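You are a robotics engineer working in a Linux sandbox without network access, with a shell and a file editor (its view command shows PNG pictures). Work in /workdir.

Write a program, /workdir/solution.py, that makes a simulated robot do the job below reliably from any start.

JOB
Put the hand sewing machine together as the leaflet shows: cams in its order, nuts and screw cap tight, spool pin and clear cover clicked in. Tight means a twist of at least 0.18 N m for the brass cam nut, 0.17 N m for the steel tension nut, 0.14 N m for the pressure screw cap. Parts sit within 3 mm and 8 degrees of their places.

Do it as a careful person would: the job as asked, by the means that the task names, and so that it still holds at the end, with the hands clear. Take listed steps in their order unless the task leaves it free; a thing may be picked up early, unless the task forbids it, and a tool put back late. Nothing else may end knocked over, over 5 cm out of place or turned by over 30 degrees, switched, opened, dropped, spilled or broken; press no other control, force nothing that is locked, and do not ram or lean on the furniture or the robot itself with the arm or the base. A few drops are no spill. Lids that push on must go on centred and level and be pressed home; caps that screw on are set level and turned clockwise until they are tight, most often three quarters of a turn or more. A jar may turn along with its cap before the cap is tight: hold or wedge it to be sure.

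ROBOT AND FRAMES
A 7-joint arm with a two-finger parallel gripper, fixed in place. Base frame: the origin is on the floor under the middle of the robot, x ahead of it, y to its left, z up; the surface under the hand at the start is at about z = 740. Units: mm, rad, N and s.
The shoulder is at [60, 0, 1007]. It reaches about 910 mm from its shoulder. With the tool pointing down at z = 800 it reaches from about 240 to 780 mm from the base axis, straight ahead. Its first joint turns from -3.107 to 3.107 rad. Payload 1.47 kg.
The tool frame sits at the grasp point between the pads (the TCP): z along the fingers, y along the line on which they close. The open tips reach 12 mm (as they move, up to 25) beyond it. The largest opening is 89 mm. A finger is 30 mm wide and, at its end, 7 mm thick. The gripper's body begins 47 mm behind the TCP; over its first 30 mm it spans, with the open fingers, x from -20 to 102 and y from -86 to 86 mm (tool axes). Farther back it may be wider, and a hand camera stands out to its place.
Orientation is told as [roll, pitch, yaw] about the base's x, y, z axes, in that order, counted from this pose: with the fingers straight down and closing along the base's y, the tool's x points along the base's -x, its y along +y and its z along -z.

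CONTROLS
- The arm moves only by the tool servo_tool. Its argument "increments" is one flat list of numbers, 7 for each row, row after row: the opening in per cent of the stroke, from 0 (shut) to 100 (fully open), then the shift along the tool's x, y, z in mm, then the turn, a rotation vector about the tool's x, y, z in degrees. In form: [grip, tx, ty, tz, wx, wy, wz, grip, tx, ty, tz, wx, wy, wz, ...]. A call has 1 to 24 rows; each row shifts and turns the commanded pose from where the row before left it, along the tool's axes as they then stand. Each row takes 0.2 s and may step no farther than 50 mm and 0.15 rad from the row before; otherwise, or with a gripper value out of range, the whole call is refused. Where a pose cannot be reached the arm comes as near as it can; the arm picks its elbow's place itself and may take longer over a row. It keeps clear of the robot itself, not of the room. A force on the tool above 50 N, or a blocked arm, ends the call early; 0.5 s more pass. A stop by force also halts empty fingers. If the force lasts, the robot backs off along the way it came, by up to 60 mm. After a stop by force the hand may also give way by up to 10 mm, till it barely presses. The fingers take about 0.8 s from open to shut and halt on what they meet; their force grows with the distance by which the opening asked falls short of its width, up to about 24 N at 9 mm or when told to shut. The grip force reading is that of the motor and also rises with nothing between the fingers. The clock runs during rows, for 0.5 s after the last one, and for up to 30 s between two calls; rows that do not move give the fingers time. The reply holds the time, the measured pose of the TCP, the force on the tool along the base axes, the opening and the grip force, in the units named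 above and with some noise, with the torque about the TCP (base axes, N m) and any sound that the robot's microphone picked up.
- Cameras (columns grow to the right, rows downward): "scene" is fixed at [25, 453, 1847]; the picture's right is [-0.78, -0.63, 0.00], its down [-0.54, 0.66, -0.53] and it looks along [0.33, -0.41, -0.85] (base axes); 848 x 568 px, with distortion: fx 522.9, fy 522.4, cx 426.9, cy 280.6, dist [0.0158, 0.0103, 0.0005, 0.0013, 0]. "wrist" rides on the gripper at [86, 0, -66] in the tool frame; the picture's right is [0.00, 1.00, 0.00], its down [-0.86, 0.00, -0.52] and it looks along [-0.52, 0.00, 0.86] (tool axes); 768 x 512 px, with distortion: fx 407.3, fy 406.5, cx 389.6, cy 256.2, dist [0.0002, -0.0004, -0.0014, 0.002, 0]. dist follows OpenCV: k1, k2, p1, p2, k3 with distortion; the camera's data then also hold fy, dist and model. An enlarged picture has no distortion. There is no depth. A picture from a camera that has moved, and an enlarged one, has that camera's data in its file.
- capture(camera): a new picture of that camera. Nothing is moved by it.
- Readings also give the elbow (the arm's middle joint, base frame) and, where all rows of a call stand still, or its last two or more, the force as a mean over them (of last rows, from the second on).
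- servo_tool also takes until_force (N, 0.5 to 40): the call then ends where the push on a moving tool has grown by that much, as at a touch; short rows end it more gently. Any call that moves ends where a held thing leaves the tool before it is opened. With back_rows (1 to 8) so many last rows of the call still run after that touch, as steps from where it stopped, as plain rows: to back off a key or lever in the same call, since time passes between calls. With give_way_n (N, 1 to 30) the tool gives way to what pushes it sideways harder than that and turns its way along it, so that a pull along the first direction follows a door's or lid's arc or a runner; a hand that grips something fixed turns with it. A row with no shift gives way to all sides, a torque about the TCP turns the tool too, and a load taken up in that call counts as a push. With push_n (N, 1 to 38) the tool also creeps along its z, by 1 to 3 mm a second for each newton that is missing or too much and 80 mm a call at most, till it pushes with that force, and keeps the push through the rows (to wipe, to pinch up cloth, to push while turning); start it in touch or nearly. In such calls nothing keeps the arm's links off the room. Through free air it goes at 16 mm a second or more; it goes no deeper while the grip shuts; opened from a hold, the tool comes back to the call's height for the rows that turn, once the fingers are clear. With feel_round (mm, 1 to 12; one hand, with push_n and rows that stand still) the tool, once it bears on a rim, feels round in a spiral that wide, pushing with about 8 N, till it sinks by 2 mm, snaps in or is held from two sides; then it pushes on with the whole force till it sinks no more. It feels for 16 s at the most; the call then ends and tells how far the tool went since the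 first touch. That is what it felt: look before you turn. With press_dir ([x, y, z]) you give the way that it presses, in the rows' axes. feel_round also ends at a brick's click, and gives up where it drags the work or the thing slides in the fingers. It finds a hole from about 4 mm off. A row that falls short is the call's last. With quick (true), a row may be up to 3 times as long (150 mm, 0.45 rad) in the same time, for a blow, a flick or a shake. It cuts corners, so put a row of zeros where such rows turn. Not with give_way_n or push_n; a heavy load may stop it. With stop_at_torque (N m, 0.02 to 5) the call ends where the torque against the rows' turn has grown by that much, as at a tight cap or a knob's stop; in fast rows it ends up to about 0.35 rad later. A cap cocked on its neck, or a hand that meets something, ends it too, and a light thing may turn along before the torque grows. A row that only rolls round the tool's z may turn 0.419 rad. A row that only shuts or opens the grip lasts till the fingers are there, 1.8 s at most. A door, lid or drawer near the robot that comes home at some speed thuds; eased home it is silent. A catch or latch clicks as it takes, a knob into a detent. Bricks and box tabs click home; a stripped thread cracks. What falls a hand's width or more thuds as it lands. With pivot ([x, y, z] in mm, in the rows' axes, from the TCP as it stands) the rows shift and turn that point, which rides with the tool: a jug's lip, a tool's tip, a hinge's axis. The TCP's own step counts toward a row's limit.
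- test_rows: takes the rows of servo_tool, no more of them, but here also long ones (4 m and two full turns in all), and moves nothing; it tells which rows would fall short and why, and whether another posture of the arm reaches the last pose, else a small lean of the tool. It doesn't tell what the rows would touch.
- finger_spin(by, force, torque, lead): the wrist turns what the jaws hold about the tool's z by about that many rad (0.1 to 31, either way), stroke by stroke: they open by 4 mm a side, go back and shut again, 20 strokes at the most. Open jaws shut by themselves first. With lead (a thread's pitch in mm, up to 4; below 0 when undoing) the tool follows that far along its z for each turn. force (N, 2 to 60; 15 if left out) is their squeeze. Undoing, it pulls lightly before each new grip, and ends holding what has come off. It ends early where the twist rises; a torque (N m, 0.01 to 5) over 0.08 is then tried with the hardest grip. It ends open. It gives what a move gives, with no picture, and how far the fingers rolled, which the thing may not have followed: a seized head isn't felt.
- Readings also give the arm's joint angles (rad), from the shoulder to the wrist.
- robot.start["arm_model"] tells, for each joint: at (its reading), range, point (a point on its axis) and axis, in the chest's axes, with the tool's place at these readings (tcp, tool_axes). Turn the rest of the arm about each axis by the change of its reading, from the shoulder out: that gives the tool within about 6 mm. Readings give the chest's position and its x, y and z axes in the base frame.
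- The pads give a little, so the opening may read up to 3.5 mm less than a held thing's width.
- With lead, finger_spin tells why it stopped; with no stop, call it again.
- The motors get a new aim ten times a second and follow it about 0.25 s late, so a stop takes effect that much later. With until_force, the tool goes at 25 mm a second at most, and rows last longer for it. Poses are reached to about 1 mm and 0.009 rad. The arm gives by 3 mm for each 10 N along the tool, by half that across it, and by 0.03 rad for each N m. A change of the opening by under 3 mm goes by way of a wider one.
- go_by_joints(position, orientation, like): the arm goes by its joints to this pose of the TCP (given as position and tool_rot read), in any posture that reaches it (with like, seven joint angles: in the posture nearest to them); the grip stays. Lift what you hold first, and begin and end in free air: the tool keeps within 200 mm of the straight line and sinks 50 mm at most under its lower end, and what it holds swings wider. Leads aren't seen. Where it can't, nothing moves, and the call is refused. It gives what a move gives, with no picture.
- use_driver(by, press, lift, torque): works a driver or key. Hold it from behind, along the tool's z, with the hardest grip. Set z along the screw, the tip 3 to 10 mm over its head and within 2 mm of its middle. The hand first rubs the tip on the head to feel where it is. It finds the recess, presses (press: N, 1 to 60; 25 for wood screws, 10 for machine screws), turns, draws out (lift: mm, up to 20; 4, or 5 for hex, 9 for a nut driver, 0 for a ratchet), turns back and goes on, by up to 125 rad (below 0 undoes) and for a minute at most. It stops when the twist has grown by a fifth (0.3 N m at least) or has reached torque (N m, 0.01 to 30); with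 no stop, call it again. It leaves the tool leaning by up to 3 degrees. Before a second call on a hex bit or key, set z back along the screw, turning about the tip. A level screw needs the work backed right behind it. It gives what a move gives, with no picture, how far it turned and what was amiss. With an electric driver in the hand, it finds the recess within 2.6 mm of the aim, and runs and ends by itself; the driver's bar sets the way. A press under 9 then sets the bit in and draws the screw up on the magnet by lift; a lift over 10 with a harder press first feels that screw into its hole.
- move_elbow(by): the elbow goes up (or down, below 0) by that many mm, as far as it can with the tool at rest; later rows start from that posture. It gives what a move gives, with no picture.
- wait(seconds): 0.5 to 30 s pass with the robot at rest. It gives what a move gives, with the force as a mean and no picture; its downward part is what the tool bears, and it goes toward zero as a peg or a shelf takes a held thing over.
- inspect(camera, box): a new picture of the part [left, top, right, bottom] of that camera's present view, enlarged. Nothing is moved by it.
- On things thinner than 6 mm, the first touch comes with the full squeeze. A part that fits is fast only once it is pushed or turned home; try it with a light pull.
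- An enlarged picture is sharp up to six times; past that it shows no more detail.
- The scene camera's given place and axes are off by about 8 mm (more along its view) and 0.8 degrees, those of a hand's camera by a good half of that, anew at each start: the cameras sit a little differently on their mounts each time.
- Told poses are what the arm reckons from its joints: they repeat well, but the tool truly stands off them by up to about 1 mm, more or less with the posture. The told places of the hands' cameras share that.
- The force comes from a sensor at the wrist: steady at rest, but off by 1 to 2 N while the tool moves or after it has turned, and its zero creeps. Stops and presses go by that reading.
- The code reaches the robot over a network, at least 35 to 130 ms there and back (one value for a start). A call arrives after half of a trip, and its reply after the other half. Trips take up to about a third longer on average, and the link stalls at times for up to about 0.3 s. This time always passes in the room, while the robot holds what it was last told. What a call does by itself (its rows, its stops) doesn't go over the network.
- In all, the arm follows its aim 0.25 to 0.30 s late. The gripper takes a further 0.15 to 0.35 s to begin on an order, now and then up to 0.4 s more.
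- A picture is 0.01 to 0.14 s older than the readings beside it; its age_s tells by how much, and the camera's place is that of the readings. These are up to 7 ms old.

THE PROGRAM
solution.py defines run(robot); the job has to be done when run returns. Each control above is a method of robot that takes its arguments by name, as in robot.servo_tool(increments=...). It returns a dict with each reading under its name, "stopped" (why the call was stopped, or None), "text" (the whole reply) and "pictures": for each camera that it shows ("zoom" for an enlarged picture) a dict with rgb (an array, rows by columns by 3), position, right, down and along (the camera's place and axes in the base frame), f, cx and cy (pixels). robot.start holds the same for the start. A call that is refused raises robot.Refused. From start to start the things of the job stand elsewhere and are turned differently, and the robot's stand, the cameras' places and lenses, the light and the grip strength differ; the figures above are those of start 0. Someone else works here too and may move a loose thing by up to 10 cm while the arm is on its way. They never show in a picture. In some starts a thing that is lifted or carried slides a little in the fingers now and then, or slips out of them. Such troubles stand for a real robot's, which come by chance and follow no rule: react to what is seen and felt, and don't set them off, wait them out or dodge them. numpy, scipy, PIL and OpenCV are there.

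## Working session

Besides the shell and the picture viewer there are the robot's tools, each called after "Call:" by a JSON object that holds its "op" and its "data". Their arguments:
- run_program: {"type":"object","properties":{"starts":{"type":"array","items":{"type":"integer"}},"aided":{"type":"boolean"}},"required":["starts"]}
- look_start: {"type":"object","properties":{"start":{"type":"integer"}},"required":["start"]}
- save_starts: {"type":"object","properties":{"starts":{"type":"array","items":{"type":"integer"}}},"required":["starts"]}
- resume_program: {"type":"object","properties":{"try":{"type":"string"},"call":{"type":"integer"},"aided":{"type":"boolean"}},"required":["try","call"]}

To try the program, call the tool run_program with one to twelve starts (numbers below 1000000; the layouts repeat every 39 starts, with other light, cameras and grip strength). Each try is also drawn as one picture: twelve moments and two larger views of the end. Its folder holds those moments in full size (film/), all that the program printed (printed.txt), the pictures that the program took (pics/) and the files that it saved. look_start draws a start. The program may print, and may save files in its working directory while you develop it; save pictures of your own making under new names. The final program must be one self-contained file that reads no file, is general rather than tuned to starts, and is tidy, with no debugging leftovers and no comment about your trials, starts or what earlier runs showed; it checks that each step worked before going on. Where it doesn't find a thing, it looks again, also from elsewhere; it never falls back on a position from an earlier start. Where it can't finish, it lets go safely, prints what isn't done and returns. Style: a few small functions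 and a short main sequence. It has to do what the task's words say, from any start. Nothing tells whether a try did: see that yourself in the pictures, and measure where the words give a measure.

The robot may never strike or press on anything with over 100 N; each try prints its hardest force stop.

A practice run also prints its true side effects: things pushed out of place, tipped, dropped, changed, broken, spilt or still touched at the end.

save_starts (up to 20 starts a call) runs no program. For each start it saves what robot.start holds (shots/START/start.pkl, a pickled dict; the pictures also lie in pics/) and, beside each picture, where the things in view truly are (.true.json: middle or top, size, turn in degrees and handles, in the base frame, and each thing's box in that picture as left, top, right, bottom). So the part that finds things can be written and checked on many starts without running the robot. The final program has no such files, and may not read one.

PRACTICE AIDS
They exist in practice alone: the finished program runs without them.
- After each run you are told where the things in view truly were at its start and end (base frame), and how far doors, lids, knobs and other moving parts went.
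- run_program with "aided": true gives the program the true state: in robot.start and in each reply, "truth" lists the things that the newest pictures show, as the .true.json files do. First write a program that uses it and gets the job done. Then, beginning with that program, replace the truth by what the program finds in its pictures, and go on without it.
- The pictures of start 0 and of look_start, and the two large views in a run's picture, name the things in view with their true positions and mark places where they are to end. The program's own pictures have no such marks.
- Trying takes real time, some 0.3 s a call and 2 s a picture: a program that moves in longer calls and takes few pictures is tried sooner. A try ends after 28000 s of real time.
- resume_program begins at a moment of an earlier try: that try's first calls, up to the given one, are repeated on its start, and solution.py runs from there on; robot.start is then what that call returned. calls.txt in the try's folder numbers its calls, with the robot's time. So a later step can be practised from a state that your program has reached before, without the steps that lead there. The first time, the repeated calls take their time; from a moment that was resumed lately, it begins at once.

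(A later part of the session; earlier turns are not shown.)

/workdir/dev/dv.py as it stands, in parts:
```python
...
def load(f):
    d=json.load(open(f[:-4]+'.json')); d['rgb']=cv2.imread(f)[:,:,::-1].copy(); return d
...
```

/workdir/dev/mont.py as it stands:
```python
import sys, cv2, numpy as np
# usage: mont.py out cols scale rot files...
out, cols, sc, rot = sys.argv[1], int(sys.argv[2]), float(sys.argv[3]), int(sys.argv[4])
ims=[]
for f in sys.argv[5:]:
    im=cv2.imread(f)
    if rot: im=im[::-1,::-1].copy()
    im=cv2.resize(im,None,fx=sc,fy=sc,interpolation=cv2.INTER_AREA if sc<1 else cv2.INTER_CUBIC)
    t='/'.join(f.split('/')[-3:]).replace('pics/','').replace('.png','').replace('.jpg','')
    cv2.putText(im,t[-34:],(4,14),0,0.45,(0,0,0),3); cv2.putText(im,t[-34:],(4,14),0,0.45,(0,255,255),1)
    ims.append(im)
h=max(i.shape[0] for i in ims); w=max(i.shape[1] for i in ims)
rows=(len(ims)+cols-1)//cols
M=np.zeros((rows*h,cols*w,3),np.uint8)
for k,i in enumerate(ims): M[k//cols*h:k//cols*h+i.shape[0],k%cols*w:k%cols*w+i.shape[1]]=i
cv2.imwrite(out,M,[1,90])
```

```bash
cd /workdir && grep -n 'LOC.*examine' runs/021_start0/log.txt | head -24 | cut -c1-170; awk '/=== STEP/{p=1} p' runs/021_start0/log.txt | head -40 | cut -c1-250; echo; awk '/=== INSTALL/{p=1} p' runs/018_start0/log.txt | head -28 | cut -c1-250
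```

```text
33:  69.4 #46 LOC 1 examine thread spool d [-1.3 -0.6  0. ] rot [-0.  0.  0.] sup 0.87 truth-fit [ 0.5  0.1 -0.1] tilt 0 cpu 0.1
36:  71.8 #49 LOC 2 examine crank handle d [-0.3  0.   0. ] rot [-0.  -0.   0.2] sup 0.77 truth-fit [ 0.3 -0.5  0.7] tilt 90 cpu 0.8
39:  75.3 #52 LOC 3 examine tension disc d [ 0.1  1.  -0. ] rot [ 0. -0. -0.] sup 0.88 truth-fit [ 1.  -0.5 -0.1] tilt 0 cpu 0.0
42:  78.2 #55 LOC 4 examine clear cover d [0.1 1.6 0. ] rot [-0.  0.  0.] sup 0.79 truth-fit [ 0.1 -0.  -0.1] tilt 0 cpu 0.1
45:  80.9 #58 LOC 5 examine tension disc d [ 0.2  0.1 -0. ] rot [-0.  0. -0.] sup 0.45 truth-fit [-144.   177.5    8.9] tilt 0 cpu 0.0
48:  84.0 #61 LOC 6 examine tension disc d [-0.7  0.1 -0. ] rot [-0. -0. -0.] sup 0.86 truth-fit [ 0.8 -0.6 -0.1] tilt 0 cpu 0.0
51:  87.2 #64 LOC 7 examine steel tension nut d [ 0.4  0.7 -0. ] rot [ 0. -0. -0.] sup 0.80  cpu 0.0
54:  90.2 #67 LOC 8 examine spool felt d [-0.5  0.2  0. ] rot [-0.  0. -0.] sup 0.93 truth-fit [ 0.6  0.3 -0.5] tilt 0 cpu 0.0
57:  93.0 #70 LOC 9 examine spool pin d [-0.3 -1.1 -0. ] rot [0. 0. 0.] sup 0.93  cpu 0.0
60:  95.9 #73 LOC 10 examine brass cam nut d [-1.  1.  0.] rot [ 0.  0. -0.] sup 0.83 truth-fit [ 1.  -0.4  0.4] tilt 0 cpu 0.0
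63: 100.4 #76 LOC 11 examine white cam d [-0.4 -0.5 -0. ] rot [-0.   0.   1.3] sup 0.87 truth-fit [ 0.3  1.2 -0.1] tilt 0 cpu 0.2
66: 104.8 #79 LOC 12 examine red cam d [-1.8 -2.5 -0. ] rot [ 0.   0.  -5.5] sup 0.91 truth-fit [-0.3  1.  -0.1] tilt 0 cpu 0.2
69: 109.0 #82 LOC 13 examine cover plate d [-0.3  1.   0. ] rot [-0. -0.  0.] sup 0.83 truth-fit [ 0.1 -0.4 -0.1] tilt 0 cpu 0.3
72: 112.5 #85 LOC 14 examine spring cup d [ 0.1  0.3 -0. ] rot [-0. -0. -0.] sup 0.91 truth-fit [-0.3  0.3 -0.1] tilt 0 cpu 0.0
75: 115.9 #88 LOC 15 examine blue cam d [-0.6  0.4 -0. ] rot [ 0.  -0.  -0.1] sup 0.94 truth-fit [ 0.4  1.1 -0.1] tilt 0 cpu 0.2
78: 118.6 #91 LOC 16 examine green cam d [-0.7 -0.1 -0. ] rot [0. 0. 0.] sup 0.98 truth-fit [ 0.5  0.6 -0. ] tilt 0 cpu 0.3
81: 121.3 #94 LOC 17 examine screw cap d [-0.5  0.6  0. ] rot [ 0. -0.  0.] sup 0.86  cpu 0.1
84: 125.0 #97 LOC 18 examine bobbin case d [-0.6 -0.8  0. ] rot [ 0. -0.  0.] sup 0.86 truth-fit [-0.6  0.3 -0.6] tilt 0 cpu 0.1
87: 128.1 #100 LOC 19 examine yellow cam d [ 0.4  1.2 -0. ] rot [ 0.  -0.   0.6] sup 0.89 truth-fit [-0.6  0.3 -0.1] tilt 0 cpu 0.2
90: 130.8 #103 LOC 20 examine bobbin d [ 0.4 -0.9 -0. ] rot [ 0. -0. -0.] sup 0.95 truth-fit [-0.6  1.4  0.5] tilt 0 cpu 0.0
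136: 206.7 #132 LOC 25 examine bobbin case d [-2.9  0.6  0. ] rot [ 0. -0.  0.] sup 0.13 truth-fit [ 212.9 -153.1   48.4] tilt 41 cpu 0.1
160: 246.4 #165 LOC 26 examine bobbin case d [0.2 7.1 0. ] rot [-0.  0.  0.] sup 0.34 truth-fit [-0.3 -4.  -8.1] tilt 41 cpu 0.1
161: 246.4 #165 LOC 27 examine bobbin case d [16.1  5.8 -0. ] rot [-0.  -0.  -1.6] sup 0.42 truth-fit [-16.2  -2.5 -17.4] tilt 41 cpu 4.0
162: 246.4 #165 LOC 28 examine bobbin case d [-1.2  5.8 -0. ] rot [ 0. -0.  0.] sup 0.29 truth-fit [ 1.1 -2.7 -8.1] tilt 41 cpu 0.1
 130.8 #103 === STEP bobbin case real 140
 130.8 #103 PLAN bobbin case [-284.2 -212.6    0. ] zaxis 1.0 h 2.33 lean 0.29 -> h 0.53 lean 0.29 foot [ 2.9  0.  32.6] cpu 1.5
 134.3 #104    . servo 1  [ 249.4  486.9 1162. ] F [ 5.  -3.   4.3] Tz 0.04 w 40.7 0.0 j [ 0.1 -0.   0.1] | 
 137.8 #105    . go_by 0  [ 266.4  217.8 1120. ] F [0.3 0.8 0.4] Tz -0.03 w 40.7 0.0 j [ 0.1 -0.2 -2.2] | 
 139.8 #106    . servo 7  [266.  217.8 856.4] F [0.4 0.3 0. ] Tz -0.01 w 40.7 0.1 j [ 0.1 -0.4 -1.9] | 
 139.8 #107 LOC 21 sight bobbin case d [-1.6  0.8 -0. ] rot [-0.  0. -0.] sup 0.85 truth-fit [ 1.  -0.5 -0.6] tilt 0 cpu 0.1
 143.2 #108    . servo 4 {'until_force': 8} [265.  218.8 794.9] F [ 0.2  0.1 -0.7] Tz 0.0 w 40.7 0.1 j [ 0.2 -0.6 -1.7] | 
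 144.1 #109    . servo 1  [265.  218.7 795.1] F [ 0.2 -0.1 -0.7] Tz 0.0 w 40.7 0.0 j [ 0.2 -0.6 -1.7] | 
 145.0 #110    . servo 1  [263.4 218.6 795.2] F [-0.1 -0.3 -0.5] Tz 0.01 w 40.7 0.1 j [ 0.2 -0.6 -1.7] | 
 146.8 #111    . servo 6 {'until_force': 5} [263.3 218.  772.4] F [-0.5  0.4 -0.1] Tz -0.01 w 40.7 0.1 j [ 0.3 -0.8 -1.5] | 
 148.1 #112    . servo 1  [263.3 218.1 772.5] F [-0.3  0.5  0.3] Tz -0.01 w 32.6 23.5 j [ 0.3 -0.8 -1.5] | 
 148.1 #112 ROUTE top 119 len 332 cpu 0.6
 154.2 #113    . servo 24  [474.9  78.8 859.3] F [ 4.7 -3.3  3.6] Tz -0.24 w 32.6 24.2 j [ 0.  -0.2 -0.5] | 
 155.6 #114    . servo 3  [487.7  71.  844.2] F [ 4.9 -3.7  4.3] Tz -0.25 w 32.6 23.6 j [-0.  -0.1 -0.4] | 
 155.6 #115 LOC 22 feel_hold bobbin case d [-1.1 -0.  -0. ] rot [-0.   0.3  0. ] sup 0.79 truth-fit [ 0.4  0.5 -0.3] tilt 0 cpu 0.1
 156.7 #116    . servo 1  [487.9  71.4 835.9] F [ 4.8 -3.7  4.3] Tz -0.23 w 32.6 24.3 j [ 0.  -0.1 -0.4] | 
 156.7 #116      lift 23.3 xy [-0.1  0.2]
 158.3 #117    . servo 4 {'until_force': 6} [488.7  71.7 828. ] F [-0.3  0.1  0.9] Tz 0.01 w 32.6 24.2 j [ 0.  -0.1 -0.4] | stopped in row 4: touch
 158.3 #117      lift 15.4 xy [-0.4  1. ]
 174.2 #118    . servo 3 {'push_n': 8, 'feel_round': 3} [483.5  68.6 824.4] F [-0.6  0.1  0.8] Tz -0.01 w 32.6 24.3 j [ 0.  -0.2 -0.4] | the tool went since the first touch: [-4.9, -3.2, -3.4] / stopped in row 3: it sank and bears again, or is held f
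 174.2 #118      lift 11.8 xy [ 3.  -3.9]
 175.4 #119    . servo 1  [483.   68.  823.5] F [-1.7 -2.  -0.4] Tz 0.0 w 39.2 0.0 j [ 0.  -0.2 -0.4] | 
 176.7 #120    . servo 2  [484.5  68.6 848.7] F [ 0.   0.  -0.2] Tz 0.0 w 39.6 0.0 j [ 0.  -0.2 -0.4] | 
 177.9 #121    . servo 2  [483.7  68.6 908.2] F [-0.5 -0.1  0.3] Tz 0.01 w 39.6 0.1 j [ 0.  -0.2 -0.5] | 
 177.9 #122 LOC 23 look_on_post bobbin case d [-0.1 -0.3  5.8] rot [ 0.  0. -0.] sup 0.32 truth-fit [-0.1  0.2  2.6] tilt 41 cpu 0.1
 177.9 #122 PLAN bobbin case [-132.5   -4.3   45.8] zaxis 1.0 None cpu 2.5
 177.9 #122 PLAN bobbin case [-132.5   -4.3   45.8] zaxis 1.0 None cpu 2.3
 177.9 #122 PLAN bobbin case [-132.5   -4.3   45.8] zaxis 1.0 None cpu 2.4
 177.9 #122 PLAN bobbin case [-132.5   -4.3   45.8] zaxis 1.0 None cpu 2.2
 177.9 #122 PLAN bobbin case [-132.5   -4.3   45.8] zaxis 1.0 None cpu 2.3
 177.9 #122 PLAN bobbin case [-132.5   -4.3   45.8] zaxis 1.0 None cpu 1.2
 177.9 #122 PLAN bobbin case [-132.5   -4.3   45.8] zaxis 1.0 None cpu 1.3
 177.9 #122 PLAN bobbin case [-132.5   -4.3   45.8] zaxis 1.0 None cpu 1.2
 177.9 #122 PLAN bobbin case [-132.5   -4.3   45.8] zaxis 1.0 None cpu 1.3
 177.9 #122 FAILED the bobbin case cannot be grasped
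 196.1 #123    . servo 1  [483.7  68.5 907.9] F [-0.2  0.2 -0.4] Tz 0.01 w 45.5 0.1 j [ 0.  -0.2 -0.5] | 
 197.2 #124    . servo 2  [483.5  68.6 932.3] F [-0.1 -0.1 -0.3] Tz -0.01 w 45.5 0.1 j [ 0.  -0.2 -0.5] | 
 198.8 #125    . servo 5  [ 483.7   69.1 1119.4] F [ 0.  -0.1 -0.1] Tz 0.0 w 45.5 0.0 j [ 0.  -0.1 -0.5] | 
 200.9 #126    . servo 1  [ 483.7   69.1 1119.4] F [0.  0.  0.1] Tz 0.0 w 88.4 0.1 j [ 0.  -0.1 -0.5] | 
 202.6 #127    . go_by 0  [ 418.3  238.6 1145.7] F [ 0.4  1.1 -0.3] Tz -0.04 w 88.4 0.1 j [ 0.  -0.1  0.3] | 

  50.1 #42 === INSTALL bobbin case real 82
  50.1 #42 PLAN bobbin case [-285. -214.    0.] h -0.80 lean 0.2 foot [ 1.7  0.  32.9] last -3.14
  65.4 #43    . servo 1  [ 503.3 -496.3 1151.5] F [ 5.4 -1.1  3. ] Tz 0.14 w 40.7 0.1 j [ 0.2  0.8 -1.3] | 
  68.6 #44    . go_by 0  [ 275.8  219.1 1120.1] F [ 5.  -4.2  5.2] Tz -0.11 w 40.7 0.0 j [-0.   0.1  0.7] | 
  70.7 #45    . servo 7  [275.8 218.  857.4] F [ 5.7 -3.9  4.5] Tz -0.1 w 40.7 0.0 j [0.  0.2 0.6] | 
  70.7 #46 LOC sight bobbin case d [ 1.   0.2 -0. ] rot [ 0.  0. -0.] sup 0.56 truth-fit [-0.1  0.6 -0.3] tilt 0
  72.3 #47    . servo 4  [275.6 217.7 792.8] F [ 5.5 -4.3  4.8] Tz -0.11 w 40.7 0.1 j [0.  0.2 0.5] | 
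  73.2 #48    . servo 1  [276.4 218.5 793.1] F [ 5.5 -4.7  4.7] Tz -0.12 w 40.7 0.1 j [0.  0.2 0.5] | 
  74.1 #49    . servo 1  [277.1 217.4 791.9] F [ 5.8 -4.1  4.9] Tz -0.11 w 40.7 0.1 j [0.  0.2 0.5] | 
  75.8 #50    . servo 5 {'until_force': 5} [277.3 218.1 772.8] F [-0.3  0.3 -0.6] Tz 0.01 w 40.7 0.0 j [0.1 0.2 0.5] | 
  77.0 #51    . servo 1  [277.3 218.1 773.1] F [-0.1  0.   0.2] Tz 0.0 w 32.6 23.5 j [0.1 0.2 0.5] | 
  78.3 #52    . servo 3  [276.7 217.8 798.1] F [-0.3  0.1 -0.8] Tz 0.0 w 32.6 23.8 j [0.1 0.2 0.5] | 
  80.8 #53    . servo 9  [ 277.3  217.8 1120.6] F [-0.3  0.1 -0.4] Tz 0.0 w 32.6 23.9 j [-0.   0.1  0.7] | 
  83.9 #54    . go_by 0  [ 481.1   71.6 1119.8] F [-1.8  1.4 -2.3] Tz 0.05 w 32.6 23.9 j [ 0.1 -0.2 -1.3] | 
  86.0 #55    . servo 7  [481.2  72.3 845. ] F [-1.4  1.7 -2.2] Tz 0.03 w 32.6 24.3 j [ 0.1 -0.3 -1.1] | 
  86.0 #56 LOC feel_hold bobbin case d [-0.9  0.  -0.3] rot [ 0.   0.1 -0. ] sup 0.62 truth-fit [1.4 0.1 0.1] tilt 0
  87.0 #57    . servo 1  [481.4  72.5 836.8] F [-2.1  1.1 -1.8] Tz 0.06 w 32.6 23.8 j [ 0.1 -0.3 -1.1] | 
  87.0 #57      lift 23.4 xy [0.4 0.1]
  88.6 #58    . servo 4 {'until_force': 6} [481.3  72.4 822.4] F [ 0.3  0.4 -0.4] Tz 0.0 w 32.6 23.8 j [ 0.1 -0.3 -1.1] | 
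  88.6 #58      lift 9.0 xy [ 0.5 -0. ]
  89.9 #59    . servo 1  [481.   72.3 822. ] F [-0.5  0.1 -0.9] Tz 0.0 w 38.1 0.0 j [ 0.1 -0.3 -1.1] | 
  91.0 #60    . servo 2  [481.1  72.6 846.3] F [ 0.5  0.4 -0.1] Tz -0.02 w 38.9 0.2 j [ 0.1 -0.3 -1.1] | 
  92.0 #61    . servo 2  [480.9  72.1 905.8] F [0.3 0.  0. ] Tz -0.01 w 38.9 0.0 j [ 0.1 -0.2 -1.2] | 
  92.0 #62 LOC check_seat bobbin case d [ 0.1 -0.3 -2.5] rot [ 0.  0. -0.] sup 0.59 truth-fit [-0.9  0.1  1.2] tilt 0
  92.0 #62 === INSTALL bobbin real 135
  92.0 #62 PLAN bobbin [-411. -197.    0.] h 0.93 lean 0.2 foot [ 1.1  0.  30.6] last -3.14
  94.7 #63    . servo 6  [ 481.2   72.5 1120.4] F [0.3 0.3 0. ] Tz -0.01 w 27.8 0.0 j [ 0.1 -0.2 -1.3] | 
  96.8 #64    . go_by 0  [ 286.6  349.6 1119.3] F [ 0.   1.1 -0.7] Tz -0.02 w 27.8 0.1 j [ 0.1 -0.1 -0.8] | 
```

```bash
cd /workdir && for s in 3 20 10; do awk '/=== STEP/{p=1} p' runs/021_start$s/log.txt | grep -v 'PLAN.*None' | head -$([ $s = 20 ] && echo 24 || echo 44) | grep -v -e go_by -e 'servo 7 ' | cut -c1-230; echo; done; grep -h -A3 'feel_hold bobbin case' runs/018_*/log.txt | cut -c1-160; grep -h 'STUDY' runs/018_start0/log.txt runs/021_start0/log.txt
```

```text
 181.1 #142 === STEP bobbin case real 185
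 181.1 #142 PLAN bobbin case [-305.2  -51.7    9. ] zaxis 1.0 h -0.08 lean 0.29 -> h 0.40 lean 0.29 foot [ 2.9  0.  32.6] cpu 1.4
 184.7 #143    . servo 1  [ -92.6  585.  1143.5] F [ 0.1 -2.8  3.9] Tz -0.02 w 40.5 0.1 j [ 0.1 -0.1  0.1] | 
 189.0 #145    . servo 8  [160.8 583.2 868.4] F [ 2.1 -1.4  4.6] Tz -0.12 w 40.0 0.0 j [0.  0.  0.1] | 
 189.0 #146 LOC 34 sight bobbin case d [2.6 1.  0. ] rot [ 0. -0.  0.] sup 0.54 truth-fit [ 5.9  4.4 -3.4] tilt 0 cpu 0.1
 192.3 #147    . servo 4 {'until_force': 8} [163.2 584.1 806.5] F [-0.1  0.2  0.3] Tz 0.01 w 40.0 0.3 j [0.  0.  0.1] | 
 194.4 #148    . servo 6 {'until_force': 5} [164.  584.4 788.6] F [ 0.5 -0.3  0. ] Tz -0.02 w 40.0 0.1 j [0.  0.  0.1] | stopped in row 6: touch
 194.4 #148 FAILED the way to the bobbin case is blocked
 195.6 #149    . servo 1  [164.  584.4 788.6] F [ 0.5 -0.3 -0.1] Tz -0.02 w 46.0 0.0 j [0.  0.  0.1] | 
 196.7 #150    . servo 2  [163.1 583.8 812.4] F [ 0.  -0.2 -0.3] Tz -0.01 w 46.0 0.0 j [0.  0.  0.1] | 
 199.2 #151    . servo 9  [ 150.1  507.3 1120.6] F [ 0.1 -0.2  0. ] Tz -0.01 w 46.0 0.2 j [ 0.1 -0.   0.1] | 
 200.6 #152    . servo 1  [ 150.2  507.3 1120.3] F [ 0.1 -0.2 -0.1] Tz -0.01 w 88.3 0.1 j [ 0.1 -0.   0.1] | 
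 203.3 #154    . wait 0 {'seconds': 0.5} [ 153.3  560.4 1150.4] F [-1.5 -1.4  0.3] Tz -0.02 w 88.3 0.2 j [ 0.1 -0.1  0.2] | 
 203.3 #155 LOC 35 look_on_post bobbin case d [0.1 0.2 1.1] rot [-0.  0. -0.] sup 0.22 truth-fit [-171.9  -38.   -35.5] tilt 0 cpu 0.1
 206.6 #157    . wait 0 {'seconds': 0.5} [   5.3  608.2 1151.2] F [-1.5 -1.3 -0.3] Tz -0.03 w 88.3 0.0 j [-0.  -0.   0.1] | 
 206.6 #158 LOC 36 examine bobbin case d [ 3.2 -1.6  0. ] rot [0. 0. 0.] sup 0.92 truth-fit [ 8.   6.3 -3.4] tilt 0 cpu 0.1
 206.6 #158 PLAN bobbin case [-305.6  -51.9    9. ] zaxis 1.0 h 0.44 lean 0.29 -> h 0.40 lean 0.29 foot [ 2.9  0.  32.6] cpu 1.4
 210.4 #159    . servo 1  [   4.4  608.4 1151.1] F [-1.7 -1.3 -0.5] Tz -0.02 w 40.7 0.0 j [-0.  -0.   0.1] | 
 214.5 #161    . servo 9  [157.8 582.6 868.6] F [-0.2  0.7 -1.6] Tz 0.0 w 40.7 0.1 j [ 0.  -0.1 -0.4] | 
 214.5 #162 LOC 37 sight bobbin case d [ 5.5 -1.3  0. ] rot [ 0. -0.  0.] sup 0.59 truth-fit [ 2.4  7.6 -3.4] tilt 0 cpu 0.1
 217.8 #163    . servo 4 {'until_force': 8} [162.2 581.9 805.8] F [ 0.  -0.2 -0.1] Tz 0.01 w 40.7 0.1 j [-0.  -0.1 -0.4] | 
 219.7 #164    . servo 6 {'until_force': 5} [162.5 581.9 784.4] F [0.2 0.1 0.2] Tz -0.01 w 40.7 0.3 j [-0.  -0.1 -0.4] | 
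 220.9 #165    . servo 1  [162.4 582.  784.6] F [0.4 0.3 1.1] Tz -0.01 w 33.1 28.1 j [-0.  -0.1 -0.4] | 
 220.9 #165 ROUTE top 122 len 257 cpu 0.4
 224.0 #166    . servo 10  [317.2 497.9 847.5] F [ 0.2 -0.5  1.1] Tz -0.02 w 33.1 28.0 j [-0.1 -0.1 -0.4] | 
 224.0 #167 LOC 38 feel_hold bobbin case d [-1.8 -0.   1.4] rot [ 0.   4.9 -0. ] sup 0.28 truth-fit [ 7.2  0.1 -4.7] tilt 0 cpu 0.1
 225.1 #168    . servo 1  [317.  497.9 839.1] F [ 0.3 -0.3  0.9] Tz -0.02 w 33.1 27.7 j [-0.1 -0.  -0.4] | 
 225.9 #169    . servo 1  [316.3 496.  839. ] F [ 0.2 -0.8  0.6] Tz -0.01 w 33.1 28.2 j [-0.1 -0.  -0.4] | 
 226.8 #170    . servo 1  [317.8 497.3 839.2] F [ 0.4 -0.6  0.7] Tz -0.02 w 33.1 27.9 j [-0.1 -0.  -0.4] | 
 226.8 #170      lift 23.6 xy [0.4 0.7]
 228.2 #171    . servo 4 {'until_force': 6} [317.5 497.9 834.8] F [ 0.   0.3 -0.3] Tz -0.01 w 32.9 27.8 j [-0.1 -0.  -0.4] | stopped in row 4: touch
 228.2 #171      lift 19.2 xy [-0.2  1. ]
 245.6 #172    . servo 3 {'push_n': 8, 'feel_round': 3} [326.4 489.8 827.6] F [0.  5.1 5.5] Tz 0.04 w 32.4 27.6 j [-0.1 -0.1 -0.4] | the tool went since the first touch: [8.6, -8.2, -5.0]
 245.6 #172      lift 11.9 xy [11.8  1.9]
 247.3 #173    . servo 1  [326.3 489.8 827.6] F [-0.2  0.5 -0.2] Tz -0.01 w 39.6 0.1 j [-0.1 -0.1 -0.4] | 
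 248.3 #174    . servo 2  [327.1 484.7 846. ] F [-0.3  0.2 -0.5] Tz 0.0 w 39.6 0.1 j [-0.1 -0.1 -0.4] | 
 249.5 #175    . servo 2  [327.4 486.6 906.2] F [-0.3  0.1  0.1] Tz -0.01 w 39.6 0.0 j [-0.1 -0.1 -0.4] | 
 249.5 #176 LOC 39 look_on_post bobbin case d [0.3 0.1 6.5] rot [-0.  0.  0.] sup 0.24 truth-fit [ 6.7 10.7 -1.9] tilt 24 cpu 0.1

 127.2 #103 === STEP bobbin case real 140
 127.2 #103 PLAN bobbin case [-174.3 -197.6   -0. ] zaxis 1.0 h -0.00 lean 0.29 -> h 0.07 lean 0.29 foot [ 2.9  0.  32.6] cpu 1.4
 131.0 #104    . servo 1  [ 240.8  549.7 1147.3] F [ 0.8 -0.2 -0.3] Tz 0.04 w 40.0 0.0 j [ 0.1 -0.   0.1] | hardest press of base, trunk or arm so far: 121 N
 134.6 #107 LOC 20 sight bobbin case d [-0.   0.3 -0. ] rot [ 0. -0.  0.] sup 0.91 truth-fit [-0.2 -0.3 -0.6] tilt 0 cpu 0.1
 137.8 #108    . servo 4 {'until_force': 8} [240.9 314.3 795. ] F [0.3 0.4 0.2] Tz 0.0 w 40.0 0.2 j [ 0. -0.  0.] | hardest press of base, trunk or arm so far: 121 N
 139.7 #109    . servo 6 {'until_force': 5} [240.5 314.2 772.7] F [-0.1  0.2  0.1] Tz 0.0 w 40.0 0.0 j [-0.  0. -0.] | hardest press of base, trunk or arm so far: 121 N
 141.1 #110    . servo 1  [240.4 314.2 772.7] F [-0.4 -0.1  0.2] Tz 0.0 w 32.8 21.0 j [-0.  0. -0.] | hardest press of base, trunk or arm so far: 121 N
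 141.1 #110 ROUTE top 119 len 334 cpu 0.5
 144.7 #111    . servo 13  [436.5 270.5 844.8] F [-0.1  0.3  0.1] Tz 0.01 w 32.8 21.1 j [-0.2  0.  -0.1] | hardest press of base, trunk or arm so far: 121 N
 144.7 #112 LOC 21 feel_hold bobbin case d [-0.4 -0.   0.2] rot [ 0.  -0.1  0. ] sup 0.86 truth-fit [ 0.7 -0.4  0.1] tilt 0 cpu 0.1
 145.7 #113    . servo 1  [436.6 270.6 836.2] F [-0.2  0.1 -0.1] Tz 0.01 w 32.8 20.8 j [-0.2  0.  -0.1] | hardest press of base, trunk or arm so far: 121 N
 145.7 #113      lift 23.7 xy [0.2 0.4]
 147.2 #114    . servo 4 {'until_force': 6} [436.4 270.5 828. ] F [-0.1 -0.2  1. ] Tz -0.01 w 32.8 20.2 j [-0.2  0.1 -0.1] | hardest press of base, trunk or arm so far: 121 N / stopped in row 4: touch
 147.2 #114      lift 15.5 xy [0.3 0.2]
 164.4 #115    . servo 3 {'push_n': 8, 'feel_round': 3} [431.4 268.3 823.4] F [3.6 3.9 6.1] Tz -0.01 w 32.5 20.8 j [-0.2  0.  -0.1] | the tool went since the first touch: [-5.0, -2.4, -4.4] / hardest press of base, trunk or arm so
 164.4 #115      lift 10.9 xy [ 2.8 -4.4]
 166.1 #116    . servo 1  [431.4 267.1 822.9] F [ 1.1 -2.6 -0.4] Tz 0.0 w 39.6 0.0 j [-0.2  0.  -0.1] | hardest press of base, trunk or arm so far: 121 N
 167.1 #117    . servo 2  [430.  265.  842.7] F [ 0.1  0.4 -0.4] Tz 0.0 w 40.0 0.0 j [-0.2  0.  -0.2] | hardest press of base, trunk or arm so far: 121 N
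 168.1 #118    . servo 2  [429.8 265.4 902.4] F [ 0.3  0.4 -0.3] Tz 0.0 w 40.0 0.0 j [-0.2  0.  -0.1] | hardest press of base, trunk or arm so far: 121 N
 168.1 #119 LOC 22 look_on_post bobbin case d [ 0.  -0.   5.8] rot [-0. -0.  0.] sup 0.33 truth-fit [ 0.1 -0.9  0.6] tilt 39 cpu 0.0
 168.1 #119 FAILED the bobbin case cannot be grasped
 186.5 #120    . servo 1  [430.1 265.7 902.8] F [0.3 0.1 0.2] Tz -0.01 w 46.0 0.0 j [-0.2  0.  -0.1] | hardest press of base, trunk or arm so far: 121 N

 117.3 #100 === STEP bobbin case real 130
 117.3 #100 PLAN bobbin case [-351.3  -75.6    9. ] zaxis 1.0 h -1.14 lean 0.29 -> h 0.25 lean 0.29 foot [ 2.9  0.  32.6] cpu 1.4
 121.0 #101    . servo 1  [-117.5  589.7 1130.4] F [-0.1  2.5  0.2] Tz 0.04 w 40.3 0.2 j [ 0.1 -0.1  0.1] | 
 125.0 #103    . servo 8  [ 59.6 664.3 866.5] F [-1.4  1.4  0.9] Tz 0.08 w 40.3 0.0 j [0.1 0.2 1. ] | 
 125.0 #104 LOC 20 sight bobbin case d [-0.6 -0.2  0. ] rot [-0.  0.  0.] sup 0.88 truth-fit [-0.2 -0.5 -0.2] tilt 0 cpu 0.1
 128.3 #105    . servo 4 {'until_force': 8} [ 59.  670.4 804. ] F [-0.1  0.   0.1] Tz 0.0 w 40.3 0.0 j [0.1 0.2 1. ] | 
 130.0 #106    . servo 6 {'until_force': 5} [ 59.3 670.4 791. ] F [ 0.2 -0.2  0.5] Tz 0.0 w 40.3 0.4 j [0.1 0.2 1. ] | stopped in row 6: touch
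 130.0 #106 FAILED the way to the bobbin case is blocked
 131.2 #107    . servo 1  [ 59.3 670.4 790.9] F [0.  0.1 0.1] Tz 0.01 w 46.3 0.0 j [0.1 0.2 1. ] | 
 132.2 #108    . servo 2  [ 58.9 670.4 814.9] F [ 0.2  0.  -0.3] Tz -0.01 w 46.3 0.1 j [0.1 0.2 1. ] | 
 135.4 #109    . servo 9  [  59.5  562.4 1120. ] F [ 0.1  0.1 -0.2] Tz 0.0 w 46.3 0.1 j [0.1 0.2 1.1] | 
 137.3 #110    . servo 1  [  59.4  562.4 1120. ] F [ 0.   0.  -0.2] Tz 0.0 w 88.9 0.1 j [0.1 0.2 1.1] | 
 140.4 #112    . wait 0 {'seconds': 0.5} [ 105.2  624.7 1148.8] F [0.4 0.6 0. ] Tz 0.01 w 88.9 0.0 j [ 0.1 -0.1  0.2] | 
 140.4 #113 LOC 21 look_on_post bobbin case d [-0.1  0.7 -2.8] rot [-0.  0. -0.] sup 0.27 truth-fit [-190.6  -81.8  -28.4] tilt 0 cpu 0.1
 143.0 #115    . wait 0 {'seconds': 0.5} [ -59.5  605.5 1135.4] F [ 1.   1.2 -0.2] Tz 0.07 w 88.9 0.0 j [ 0.  -0.1  0.1] | 
 143.0 #116 LOC 22 examine bobbin case d [-2.7  4.2 -0. ] rot [-0. -0. -0.] sup 0.06 truth-fit [ 16.  -30.3  -0.2] tilt 0 cpu 0.1
 146.0 #118    . wait 0 {'seconds': 0.5} [ 335.5  452.8 1119.8] F [0.4 1.7 0.1] Tz -0.07 w 88.9 0.0 j [ 0.1 -0.2  0.4] | 
 149.2 #121    . wait 0 {'seconds': 0.5} [ 376.4  431.3 1122.4] F [-0.4  0.8  0.1] Tz -0.04 w 88.9 0.1 j [-0.2 -0.5  1.6] | 
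 154.2 #124    . wait 0 {'seconds': 0.5} [ 300.3  507.4 1123.1] F [ 1.7  1.4 -0.3] Tz 0.18 w 88.9 0.1 j [ 0.2  0.5 -1.2] | 
 158.2 #127    . wait 0 {'seconds': 0.5} [  79.1  671.3 1132.9] F [ 1.1  1.1 -0.3] Tz 0.08 w 88.9 0.1 j [ 0.1 -0.   0. ] | 
 161.5 #130    . wait 0 {'seconds': 0.5} [ 160.3  432.1 1155. ] F [ 0.4  0.4 -0.1] Tz 0.02 w 88.9 0.0 j [ 0.  0. -0.] | 
 165.1 #133    . wait 0 {'seconds': 0.5} [ 327.9  704.7 1129.1] F [ 0.7  1.7 -0.2] Tz 0.02 w 88.9 0.0 j [ 0. -0.  0.] | 
 167.8 #136    . wait 0 {'seconds': 0.5} [ 540.4  486.9 1128.8] F [ 0.3  1.5 -0.1] Tz -0.06 w 88.9 0.0 j [ 0. -0.  0.] | 
 171.3 #139    . wait 0 {'seconds': 0.5} [ 332.1  243.2 1154.6] F [0.1 0.8 0. ] Tz 0.0 w 88.9 0.1 j [ 0.  0. -0.] | 
 174.6 #142    . wait 0 {'seconds': 0.5} [ 570.9  134.7 1135.5] F [ 0.   1.  -0.1] Tz -0.05 w 88.9 0.1 j [-0.  0.  0.] | 
 177.7 #145    . wait 0 {'seconds': 0.5} [ 693.6  238.8 1129.3] F [-0.1  1.5 -0.1] Tz -0.1 w 88.9 0.1 j [ 0. -0.  0.] | 
 177.7 #146 CHANGES [[-313.0, -88.0, 9.0], [-38.0, 22.0, 60.0], [72.0, 94.0, 60.0], [-128.0, -32.0, 60.0], [-196.0, -79.0, 0.0], [457.0, -67.0, 9.0]]
 182.7 #148    . wait 0 {'seconds': 0.5} [ -50.2  602.6 1140.4] F [ 0.8  0.8 -0.1] Tz 0.05 w 88.9 0.1 j [ 0.  -0.1  0.1] | 
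 182.7 #149 LOC 23 examine bobbin case d [-4.1 10.2  0. ] rot [0. 0. 0.] sup 0.93 truth-fit [-1.3 -0.6 -0.2] tilt 0 cpu 0.1
 182.7 #149 LOC 24 examine bobbin case d [ 2.6 10.4 -0. ] rot [  0.   -0.  160.8] sup 0.33 truth-fit [ 6.6 -3.3 -9.5] tilt 0 cpu 3.8

  86.0 #56 LOC feel_hold bobbin case d [-0.9  0.  -0.3] rot [ 0.   0.1 -0. ] sup 0.62 truth-fit [1.4 0.1 0.1] tilt 0
  87.0 #57    . servo 1  [481.4  72.5 836.8] F [-2.1  1.1 -1.8] Tz 0.06 w 32.6 23.8 j [ 0.1 -0.3 -1.1] | 
  87.0 #57      lift 23.4 xy [0.4 0.1]
  88.6 #58    . servo 4 {'until_force': 6} [481.3  72.4 822.4] F [ 0.3  0.4 -0.4] Tz 0.0 w 32.6 23.8 j [ 0.1 -0.3 -1.1] | 
--
  80.5 #54 LOC feel_hold bobbin case d [-0.8  0.  -0.4] rot [ 0.   0.2 -0. ] sup 0.62 truth-fit [ 1.3 -0.1 -0.1] tilt 0
  81.6 #55    . servo 1  [325.3 496.4 836. ] F [-0.9 -0.7 -0.7] Tz 0.03 w 32.4 28.4 j [-0.1 -0.2 -1.1] | 
  81.6 #55      lift 23.5 xy [-0.  0.]
  83.0 #56    . servo 4 {'until_force': 6} [325.5 496.1 821.3] F [ 0.  -0.6  0.9] Tz 0.02 w 32.4 28.0 j [-0.1 -0.2 -1.1] | 
--
  78.1 #54 LOC feel_hold bobbin case d [-0.3  0.  -1.8] rot [-0.  -1.5 -0. ] sup 0.64 truth-fit [ 1.1  0.2 -0.2] tilt 2
  79.0 #55    . servo 1  [480.2 219.8 836.8] F [ 0.3 -0.2 -0.1] Tz 0.0 w 32.4 21.9 j [-0.2 -0.2 -0.9] | 
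  79.0 #55      lift 23.4 xy [0.1 0. ]
  80.4 #56    . servo 4 {'until_force': 6} [480.1 219.6 822. ] F [0.  0.2 0. ] Tz 0.0 w 32.4 22.0 j [-0.2 -0.2 -0.9] | 
--
  84.0 #54 LOC feel_hold bobbin case d [-0.9  0.  -0.5] rot [ 0.   0.3 -0. ] sup 0.68 truth-fit [ 1.6 -0.1  0.4] tilt 0
  85.0 #55    . servo 1  [430.7  71.4 836.8] F [-0.4 -0.9  0.1] Tz 0.01 w 32.7 27.8 j [ 0.1 -0.3 -1.1] | 
  85.0 #55      lift 23.9 xy [0.2 0.3]
  86.6 #56    . servo 4 {'until_force': 6} [430.1  71.  820.8] F [-0.3 -0.4  0.7] Tz 0.0 w 32.7 28.0 j [ 0.1 -0.3 -1.1] | 
  50.1 #42 STUDY [485.2 -66.3 739.8] -90.02 [ 89.7   3.8 -65.4] ['b', 'y', 'r', 'w', 'g']
 166.2 #117 STUDY [485.  -66.6 740. ] -90.01 [ 89.7   3.7 -65.3] ['b', 'y', 'r', 'w', 'g']
 573.4 #365 STUDY [485.3 -66.5 740.5] -89.99 [ 90.    3.8 -65.8] ['b', 'y', 'r', 'w', 'g']
 632.3 #401 STUDY [485.2 -66.6 740.6] -90.00 [ 90.    3.7 -65.8] ['b', 'y', 'r', 'w', 'g']
 689.9 #437 STUDY [485.2 -66.3 740.5] -89.92 [ 90.    3.7 -65.8] ['b', 'y', 'r', 'w', 'g']
 746.8 #473 STUDY [485.2 -66.5 740.3] -89.98 [ 90.    3.7 -65.8] ['b', 'y', 'r', 'w', 'g']
  52.1 #43 STUDY [485.  -66.6 740.1] -90.02 [ 89.7   3.7 -65.3] ['b', 'y', 'r', 'w', 'g']
```

```bash
cd /workdir && grep -B7 -A4 -m1 'hardest press' runs/021_start20/log.txt | cut -c1-250; grep -B3 -A3 REFUSED runs/021_start20/log.txt | cut -c1-250 | tail -12;  echo; grep -h STUDY runs/021_start3/log.txt runs/021_start10/log.txt runs/021_start20/log.txt; grep 'LOC' runs/021_start3/log.txt | head -33 | cut -c1-150; python3 -c "
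import pickle;d=pickle.load(open('dev/cal1.pkl','rb'));print(d['runs/014_start3'])"
```

```text
  91.6 #70 LOC 9 examine steel tension nut d [-0.8 -1.5 -0. ] rot [ 0.  0. -0.] sup 0.79  cpu 0.0
  91.6 #70 REFUSED go_by_joints it found no way there; nothing moved
  93.1 #71    . go_by 0  [ 382.1 -199.2 1150.1] F [ 0.6 -0.4  0.1] Tz 0.0 w 88.8 0.1 j [ 0.  0. -0.] | 
  93.1 #71 REFUSED go_by_joints it found no way there; nothing moved
  95.0 #72    . servo 5  [ 173.8 -165.6 1143.6] F [ 0.7  0.2 -0.6] Tz -0.01 w 88.8 0.1 j [-0.2 -0.1 -0.4] | 
  96.0 #73    . wait 0 {'seconds': 0.5} [ 174.2 -165.5 1143.8] F [0.4 0.  0.2] Tz 0.0 w 88.8 0.1 j [-0.2 -0.1 -0.4] | 
  96.0 #74 LOC 10 examine spring cup d [-1.  -0.5  0. ] rot [-0. -0.  0.] sup 0.89 truth-fit [ 1.  -0.2 -0.1] tilt 0 cpu 0.0
 100.0 #75    . go_by 0  [ 543.4  144.6 1215. ] F [ 0.7  0.2 -0.4] Tz -0.01 w 88.8 0.0 j [ 0.  -0.1  0. ] | the wrist leant on something, up to 166 N / hardest press of base, trunk or arm so far: 121 N / stopped: the arm was blocked
 102.0 #76    . go_by 0  [ 418.5  128.5 1150.3] F [ 0.4 -0.4 -0.3] Tz 0.0 w 88.8 0.0 j [ 0.  0. -0.] | hardest press of base, trunk or arm so far: 121 N
 104.5 #77    . go_by 0  [ 550.2  403.1 1144. ] F [ 0.8  0.1 -0.6] Tz 0.03 w 88.8 0.0 j [ 0.  -0.1  0.2] | hardest press of base, trunk or arm so far: 121 N
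 105.6 #78    . wait 0 {'seconds': 0.5} [ 550.2  403.1 1143.7] F [ 0.7  0.2 -0.4] Tz 0.02 w 88.8 0.0 j [ 0.  -0.1  0.2] | hardest press of base, trunk or arm so far: 121 N
 105.6 #79 LOC 11 examine yellow cam d [0.6 0.  0. ] rot [-0.  -0.   0.1] sup 0.90 truth-fit [ 0.4  0.1 -0.1] tilt 0 cpu 0.2
  91.6 #70 REFUSED go_by_joints it found no way there; nothing moved
  93.1 #71    . go_by 0  [ 382.1 -199.2 1150.1] F [ 0.6 -0.4  0.1] Tz 0.0 w 88.8 0.1 j [ 0.  0. -0.] | 
  93.1 #71 REFUSED go_by_joints it found no way there; nothing moved
  95.0 #72    . servo 5  [ 173.8 -165.6 1143.6] F [ 0.7  0.2 -0.6] Tz -0.01 w 88.8 0.1 j [-0.2 -0.1 -0.4] | 
  96.0 #73    . wait 0 {'seconds': 0.5} [ 174.2 -165.5 1143.8] F [0.4 0.  0.2] Tz 0.0 w 88.8 0.1 j [-0.2 -0.1 -0.4] | 
  96.0 #74 LOC 10 examine spring cup d [-1.  -0.5  0. ] rot [-0. -0.  0.] sup 0.89 truth-fit [ 1.  -0.2 -0.1] tilt 0 cpu 0.0
--
 551.4 #351 LOC 91 examine bobbin case d [0.4 8.7 0. ] rot [-0.  0. -0.] sup 0.13 truth-fit [-43.5 579.1  37.4] tilt 39 cpu 0.1
 557.1 #352    . go_by 0  [ 576.9 -113.9 1188. ] F [-0.1  0.2  1.7] Tz -0.01 w 88.8 0.1 j [0.  0.4 0.4] | the wrist leant on something, up to 116 N / hardest press of base, trunk or arm so far: 121 N / stopped: the arm was blocked
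 558.3 #353    . go_by 0  [ 556.8  -76.  1184.8] F [0.6 0.7 0. ] Tz 0.01 w 88.8 0.0 j [0.  0.3 0.3] | the wrist leant on something, up to 44 N / hardest press of base, trunk or arm so far: 121 N / stopped: the arm was blocked
 558.3 #353 REFUSED servo_tool row 1 steps farther than a row can; nothing moved
 558.3 #353 END real 568 ['blue cam', 'green cam', 'red cam', 'white cam', 'yellow cam', 'bobbin case', 'bobbin', 'cover plate', 'brass cam nut', 'clear cover', 'tension disc', 'tension disc', 'spring cup', 'screw cap', 'steel tension nut', 'spool pi

  50.9 #43 STUDY [414.1 400.6 742.8] -44.25 [ 83.2  -4.9 -83.2] ['b', 'y', 'r', 'w', 'g']
  49.4 #43 STUDY [355.5 472.4 739.7] -45.05 [ 91.8  -2.4 -66.1] ['b', 'y', 'r', 'w', 'g']
  49.5 #43 STUDY [435.  133.8 740.1] -89.98 [ 84.1  -2.7 -64.5] ['b', 'y', 'r', 'w', 'g']
  67.9 #46 LOC 1 examine crank handle d [-4.   8.1  0. ] rot [0.  0.  9.7] sup 0.61 truth-fit [  8.2 -12.2  -2. ] tilt 90 cpu 0.9
  71.6 #49 LOC 2 examine crank handle d [ 3.1 23.4  0. ] rot [ -0.    0.  -59.9] sup 0.51 truth-fit [-191.7 -191.1   -2. ] tilt 90 cpu 0.9
  75.4 #52 LOC 3 examine crank handle d [-0.  -3.7 -0. ] rot [0.  0.  0.3] sup 0.35 truth-fit [ 9.8 23.  -2. ] tilt 90 cpu 0.9
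  79.2 #55 LOC 4 examine crank handle d [34.1 11.4  0. ] rot [ 0.   0.  95.5] sup 0.49 truth-fit [-198.3 -184.8   -2. ] tilt 90 cpu 0.8
  84.3 #58 LOC 5 examine crank handle d [  1.4 -29.2  -0. ] rot [ 0.  -0.  90.7] sup 0.59 truth-fit [ 586.2 -523.9   -2. ] tilt 90 cpu 0.8
  89.6 #61 LOC 6 examine crank handle d [ -3.3 -12.3   0. ] rot [-0.  -0.  48.7] sup 0.30 truth-fit [ -79.1 -101.8   -2. ] tilt 90 cpu 0.9
  92.9 #64 LOC 7 examine tension disc d [1.4 5.  0. ] rot [0. 0. 0.] sup 0.75 truth-fit [ 10.  -11.   -2.9] tilt 0 cpu 0.0
  95.4 #67 LOC 8 examine clear cover d [0.9 4.1 0. ] rot [0. 0. 0.] sup 0.56 truth-fit [ 9.6 -9.5 -2.8] tilt 0 cpu 0.1
  98.0 #70 LOC 9 examine clear cover d [ 5.4 -2.8 -0. ] rot [0. 0. 0.] sup 0.26 truth-fit [-102.7  -88.8   -2.8] tilt 0 cpu 0.1
 102.2 #73 LOC 10 examine clear cover d [-2.8 -2.3  0. ] rot [-0.  0.  0.] sup 0.23 truth-fit [ 668.  -428.7   -2.8] tilt 0 cpu 0.1
 105.6 #76 LOC 11 examine clear cover d [1.6 0.6 0. ] rot [ 0. -0. -0.] sup 0.09 truth-fit [ 404.  -534.7   -2.8] tilt 0 cpu 0.1
 110.1 #79 LOC 12 examine clear cover d [-2.9  0.2  0. ] rot [-0. -0.  0.] sup 0.06 truth-fit [ -40.7 -145.5   -2.8] tilt 0 cpu 0.1
 114.8 #82 LOC 13 examine clear cover d [ 3.2  5.3 -0. ] rot [ 0. -0. -0.] sup 0.14 truth-fit [ 541.2 -501.5   -2.8] tilt 0 cpu 0.1
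 119.8 #85 LOC 14 examine clear cover d [ 4.8  2.4 -0. ] rot [-0. -0.  0.] sup 0.14 truth-fit [104.1 -22.7  -2.8] tilt 0 cpu 0.1
 124.2 #88 LOC 15 examine clear cover d [-1.3 -2.   0. ] rot [-0.  0.  0.] sup 0.14 truth-fit [ 576.3 -345.3   -2.8] tilt 0 cpu 0.1
 128.4 #91 LOC 16 examine bobbin d [2.2 6.2 0. ] rot [0. 0. 0.] sup 0.46 truth-fit [-304.2  156.4  -11.3] tilt 0 cpu 0.1
 132.1 #94 LOC 17 examine bobbin d [-0.3 -2.7 -0. ] rot [ 0.  0. -0.] sup 0.39 truth-fit [-462.5   77.6  -11.3] tilt 0 cpu 0.1
 136.7 #97 LOC 18 examine bobbin d [-2.7 -5.1  0. ] rot [ 0.  0. -0.] sup 0.87 truth-fit [ 9.7  2.  -2.3] tilt 0 cpu 0.1
 140.4 #100 LOC 19 examine spool pin d [-0.1  2.3  0. ] rot [ 0.  0. -0.] sup 0.87  cpu 0.1
 143.2 #103 LOC 20 examine spool felt d [-1.6  2.4  0. ] rot [0. 0. 0.] sup 0.72 truth-fit [ 11.9 -10.2  -3.3] tilt 0 cpu 0.1
 146.0 #106 LOC 21 examine steel tension nut d [-0.6  2.8  0. ] rot [0. 0. 0.] sup 0.73  cpu 0.1
 148.7 #109 LOC 22 examine thread spool d [-1.4  0.   0. ] rot [0. 0. 0.] sup 0.82 truth-fit [11.8 -7.6 -2.8] tilt 0 cpu 0.1
 151.2 #112 LOC 23 examine brass cam nut d [-3.1  3.8  0. ] rot [0. 0. 0.] sup 0.75 truth-fit [14.6 -4.6 -2.3] tilt 0 cpu 0.1
 153.9 #115 LOC 24 examine tension disc d [-2.4  4.7  0. ] rot [0. 0. 0.] sup 0.79 truth-fit [ 10.5 -10.9  -2.9] tilt 0 cpu 0.1
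 157.5 #118 LOC 25 examine screw cap d [ 3.2 -0.7  0. ] rot [ 0.  0. -0.] sup 0.82  cpu 0.0
 161.0 #121 LOC 26 examine cover plate d [2.1 1.4 0. ] rot [0. 0. 2.] sup 0.92 truth-fit [ 8.5  5.3 -2.8] tilt 0 cpu 0.3
 164.6 #124 LOC 27 examine yellow cam d [ 6.5 -3.3  0. ] rot [-0.   0.  -2.4] sup 0.92 truth-fit [ 9.5  6.1 -2.8] tilt 0 cpu 0.2
 167.8 #127 LOC 28 examine spring cup d [0.5 1.4 0. ] rot [0. 0. 0.] sup 0.92 truth-fit [ 8.7  5.8 -2.9] tilt 0 cpu 0.0
 170.4 #130 LOC 29 examine white cam d [ 6.8 -3.3  0. ] rot [-0.  -0.  -2.8] sup 0.93 truth-fit [ 9.4  6.3 -2.8] tilt 0 cpu 0.2
 173.1 #133 LOC 30 examine bobbin case d [ 3.7 -1.7  0. ] rot [0. 0. 0.] sup 0.91 truth-fit [ 8.5  5.4 -3.4] tilt 0 cpu 0.1
 175.4 #136 LOC 31 examine blue cam d [ 0.6  1.1 -0. ] rot [0.  0.  2.6] sup 0.88 truth-fit [ 7.8  6.4 -2.8] tilt 0 cpu 0.2
 178.4 #139 LOC 32 examine green cam d [ 3.5  0.  -0. ] rot [ -0.    0.  -12.1] sup 0.90 truth-fit [ 8.8  7.4 -2.8] tilt 0 cpu 0.3
 181.1 #142 LOC 33 examine red cam d [ 1.2  0.3 -0. ] rot [-0.   0.  -1.3] sup 0.91 truth-fit [ 7.3  8.6 -2.8] tilt 0 cpu 0.3
((array([ 87.97814644,  -2.18489548, -75.90826128]), array([[-4.62679150e-03, -8.53823683e-01, -5.20541747e-01],
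       [ 9.99952468e-01,  5.17169709e-04, -9.73628600e-03],
       [ 8.58228000e-03, -5.20562052e-01,  8.53780706e-01]])), (array([426.30942262, 402.51385397, 740.15133678]), array([[ 0.70647032,  0.70774267,  0.        ],
       [-0.70774267,  0.70647032, -0.        ],
       [-0.        ,  0.        ,  1.        ]])))
```

```bash
cd /workdir && python3 dev/mont.py v/a.jpg 2 0.9 0 shots/20/pics/000_scene.png $(ls runs/021_start20/film/* | sed -n '3p;12p;13p'); ls runs/021_start20/film; grep -n 'go_by' runs/021_start20/log.txt | head -26 | cut -c1-120
```

```text
00_0s.png
01_23s.png
02_48s.png
03_85s.png
04_108s.png
05_135s.png
06_186s.png
07_236s.png
08_298s.png
09_376s.png
10_473s.png
11_558s.png
3:   5.1 #3    . go_by 0  [ 398.4  140.3 1237.2] F [ 0.4 -0.1 -0.2] Tz 0.03 w 88.8 0.1 j [ 0.  0. -0.] | 
5:   8.2 #6    . go_by 0  [ 404.6  130.5 1115.5] F [ 0.9 -0.1 -0.2] Tz 0.02 w 88.8 0.1 j [ 0.1 -0.3  0.6] | 
8:  11.5 #10    . go_by 0  [ 404.5  130.8 1119.6] F [ 0.7 -0.3 -0.2] Tz 0.05 w 88.8 0.0 j [ 0.1 -0.3  0.6] | 
10:  14.7 #13    . go_by 0  [ 419.6   87.4 1124.4] F [ 0.6 -0.2 -0.3] Tz -0.01 w 88.8 0.1 j [ 0.3 -0.4  1.7] | 
12:  19.6 #16    . go_by 0  [ 419.3  195.  1124.3] F [ 0.1 -0.3 -0.2] Tz 0.01 w 88.8 0.1 j [-0.2  0.3 -0.9] | 
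14:  23.4 #19    . go_by 0  [ 385.9  460.2 1132.8] F [ 0.5  0.1 -0.2] Tz 0.03 w 88.8 0.0 j [ 0.1  0.  -0. ] | 
16:  26.9 #22    . go_by 0  [ 278.2  224.9 1155.9] F [ 1.   0.  -0.5] Tz 0.03 w 88.8 0.0 j [ 0.  0. -0.] | 
18:  30.6 #25    . go_by 0  [ 579.2  311.5 1128.9] F [ 0.5 -0.3 -0.1] Tz 0.06 w 88.8 0.1 j [-0.  0.  0.] | 
20:  33.9 #28    . go_by 0  [ 574.    11.1 1129. ] F [ 0.6 -0.2 -0.4] Tz 0.03 w 88.8 0.1 j [ 0. -0.  0.] | 
22:  37.8 #31    . go_by 0  [ 254.2  -13.5 1156.3] F [ 1.3 -0.1 -0.1] Tz 0.0 w 88.8 0.0 j [-0.  0.  0.] | 
24:  40.5 #34    . go_by 0  [ 352.8 -254.1 1135.1] F [ 0.9 -0.3 -0.1] Tz -0.01 w 88.8 0.1 j [-0. -0.  0.] | 
26:  42.9 #37    . go_by 0  [ 509.9 -269.2 1128.2] F [ 0.2 -0.3 -0.5] Tz 0.03 w 88.8 0.1 j [-0. -0.  0.] | 
28:  48.4 #40    . go_by 0  [ 454.1 -295.9 1151.7] F [ 0.8 -0.4 -0.3] Tz 0.07 w 88.8 0.0 j [-0.5  0.6 -1.1] | 
31:  65.1 #44    . go_by 0  [ 238.5 -415.5 1161. ] F [ 1.2 -0.2  0. ] Tz 0.0 w 88.8 0.0 j [-0.1  0.  -0.1] | 
34:  68.5 #47    . go_by 0  [ 228.1 -340.7 1158.9] F [ 0.4 -0.2 -0.3] Tz 0.0 w 88.8 0.1 j [ 0.   0.  -0.2] | 
37:  71.0 #50    . go_by 0  [ 351.3 -419.4 1156.3] F [ 0.6  0.1 -0.1] Tz 0.0 w 88.8 0.1 j [ 0.1  0.  -0.2] | 
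40:  74.2 #53    . go_by 0  [ 445.4 -474.5 1147.5] F [0.8 0.1 0.2] Tz -0.02 w 88.8 0.0 j [-0.   0.  -0.2] | 
43:  77.8 #56    . go_by 0  [ 285.7 -349.2 1156.8] F [ 0.6  0.  -0.2] Tz 0.0 w 88.8 0.1 j [-0.   0.  -0.2] | 
46:  81.5 #59    . go_by 0  [ 473.2 -426.1 1152.9] F [ 0.8  0.  -0.5] Tz 0.0 w 88.8 0.2 j [-0.   0.  -0.2] | 
49:  85.1 #62    . go_by 0  [ 346.4 -356.1 1154.5] F [0.5 0.3 0.1] Tz -0.01 w 88.8 0.1 j [-0.1  0.  -0.2] | 
52:  88.1 #65    . go_by 0  [ 416.3 -337.  1150.6] F [ 0.6  0.2 -0.3] Tz -0.01 w 88.8 0.1 j [ 0.   0.  -0.2] | 
55:  90.6 #68    . go_by 0  [ 561.  -250.4 1142.4] F [ 0.4 -0.1  0.1] Tz 0.01 w 88.8 0.0 j [ 0.1  0.  -0.2] | 
58:  91.6 #70 REFUSED go_by_joints it found no way there; nothing moved
59:  93.1 #71    . go_by 0  [ 382.1 -199.2 1150.1] F [ 0.6 -0.4  0.1] Tz 0.0 w 88.8 0.1 j [ 0.  0. -0.] | 
60:  93.1 #71 REFUSED go_by_joints it found no way there; nothing moved
64: 100.0 #75    . go_by 0  [ 543.4  144.6 1215. ] F [ 0.7  0.2 -0.4] Tz -0.01 w 88.8 0.0 j [ 0.  -0.1  0. ] | the wrist
```

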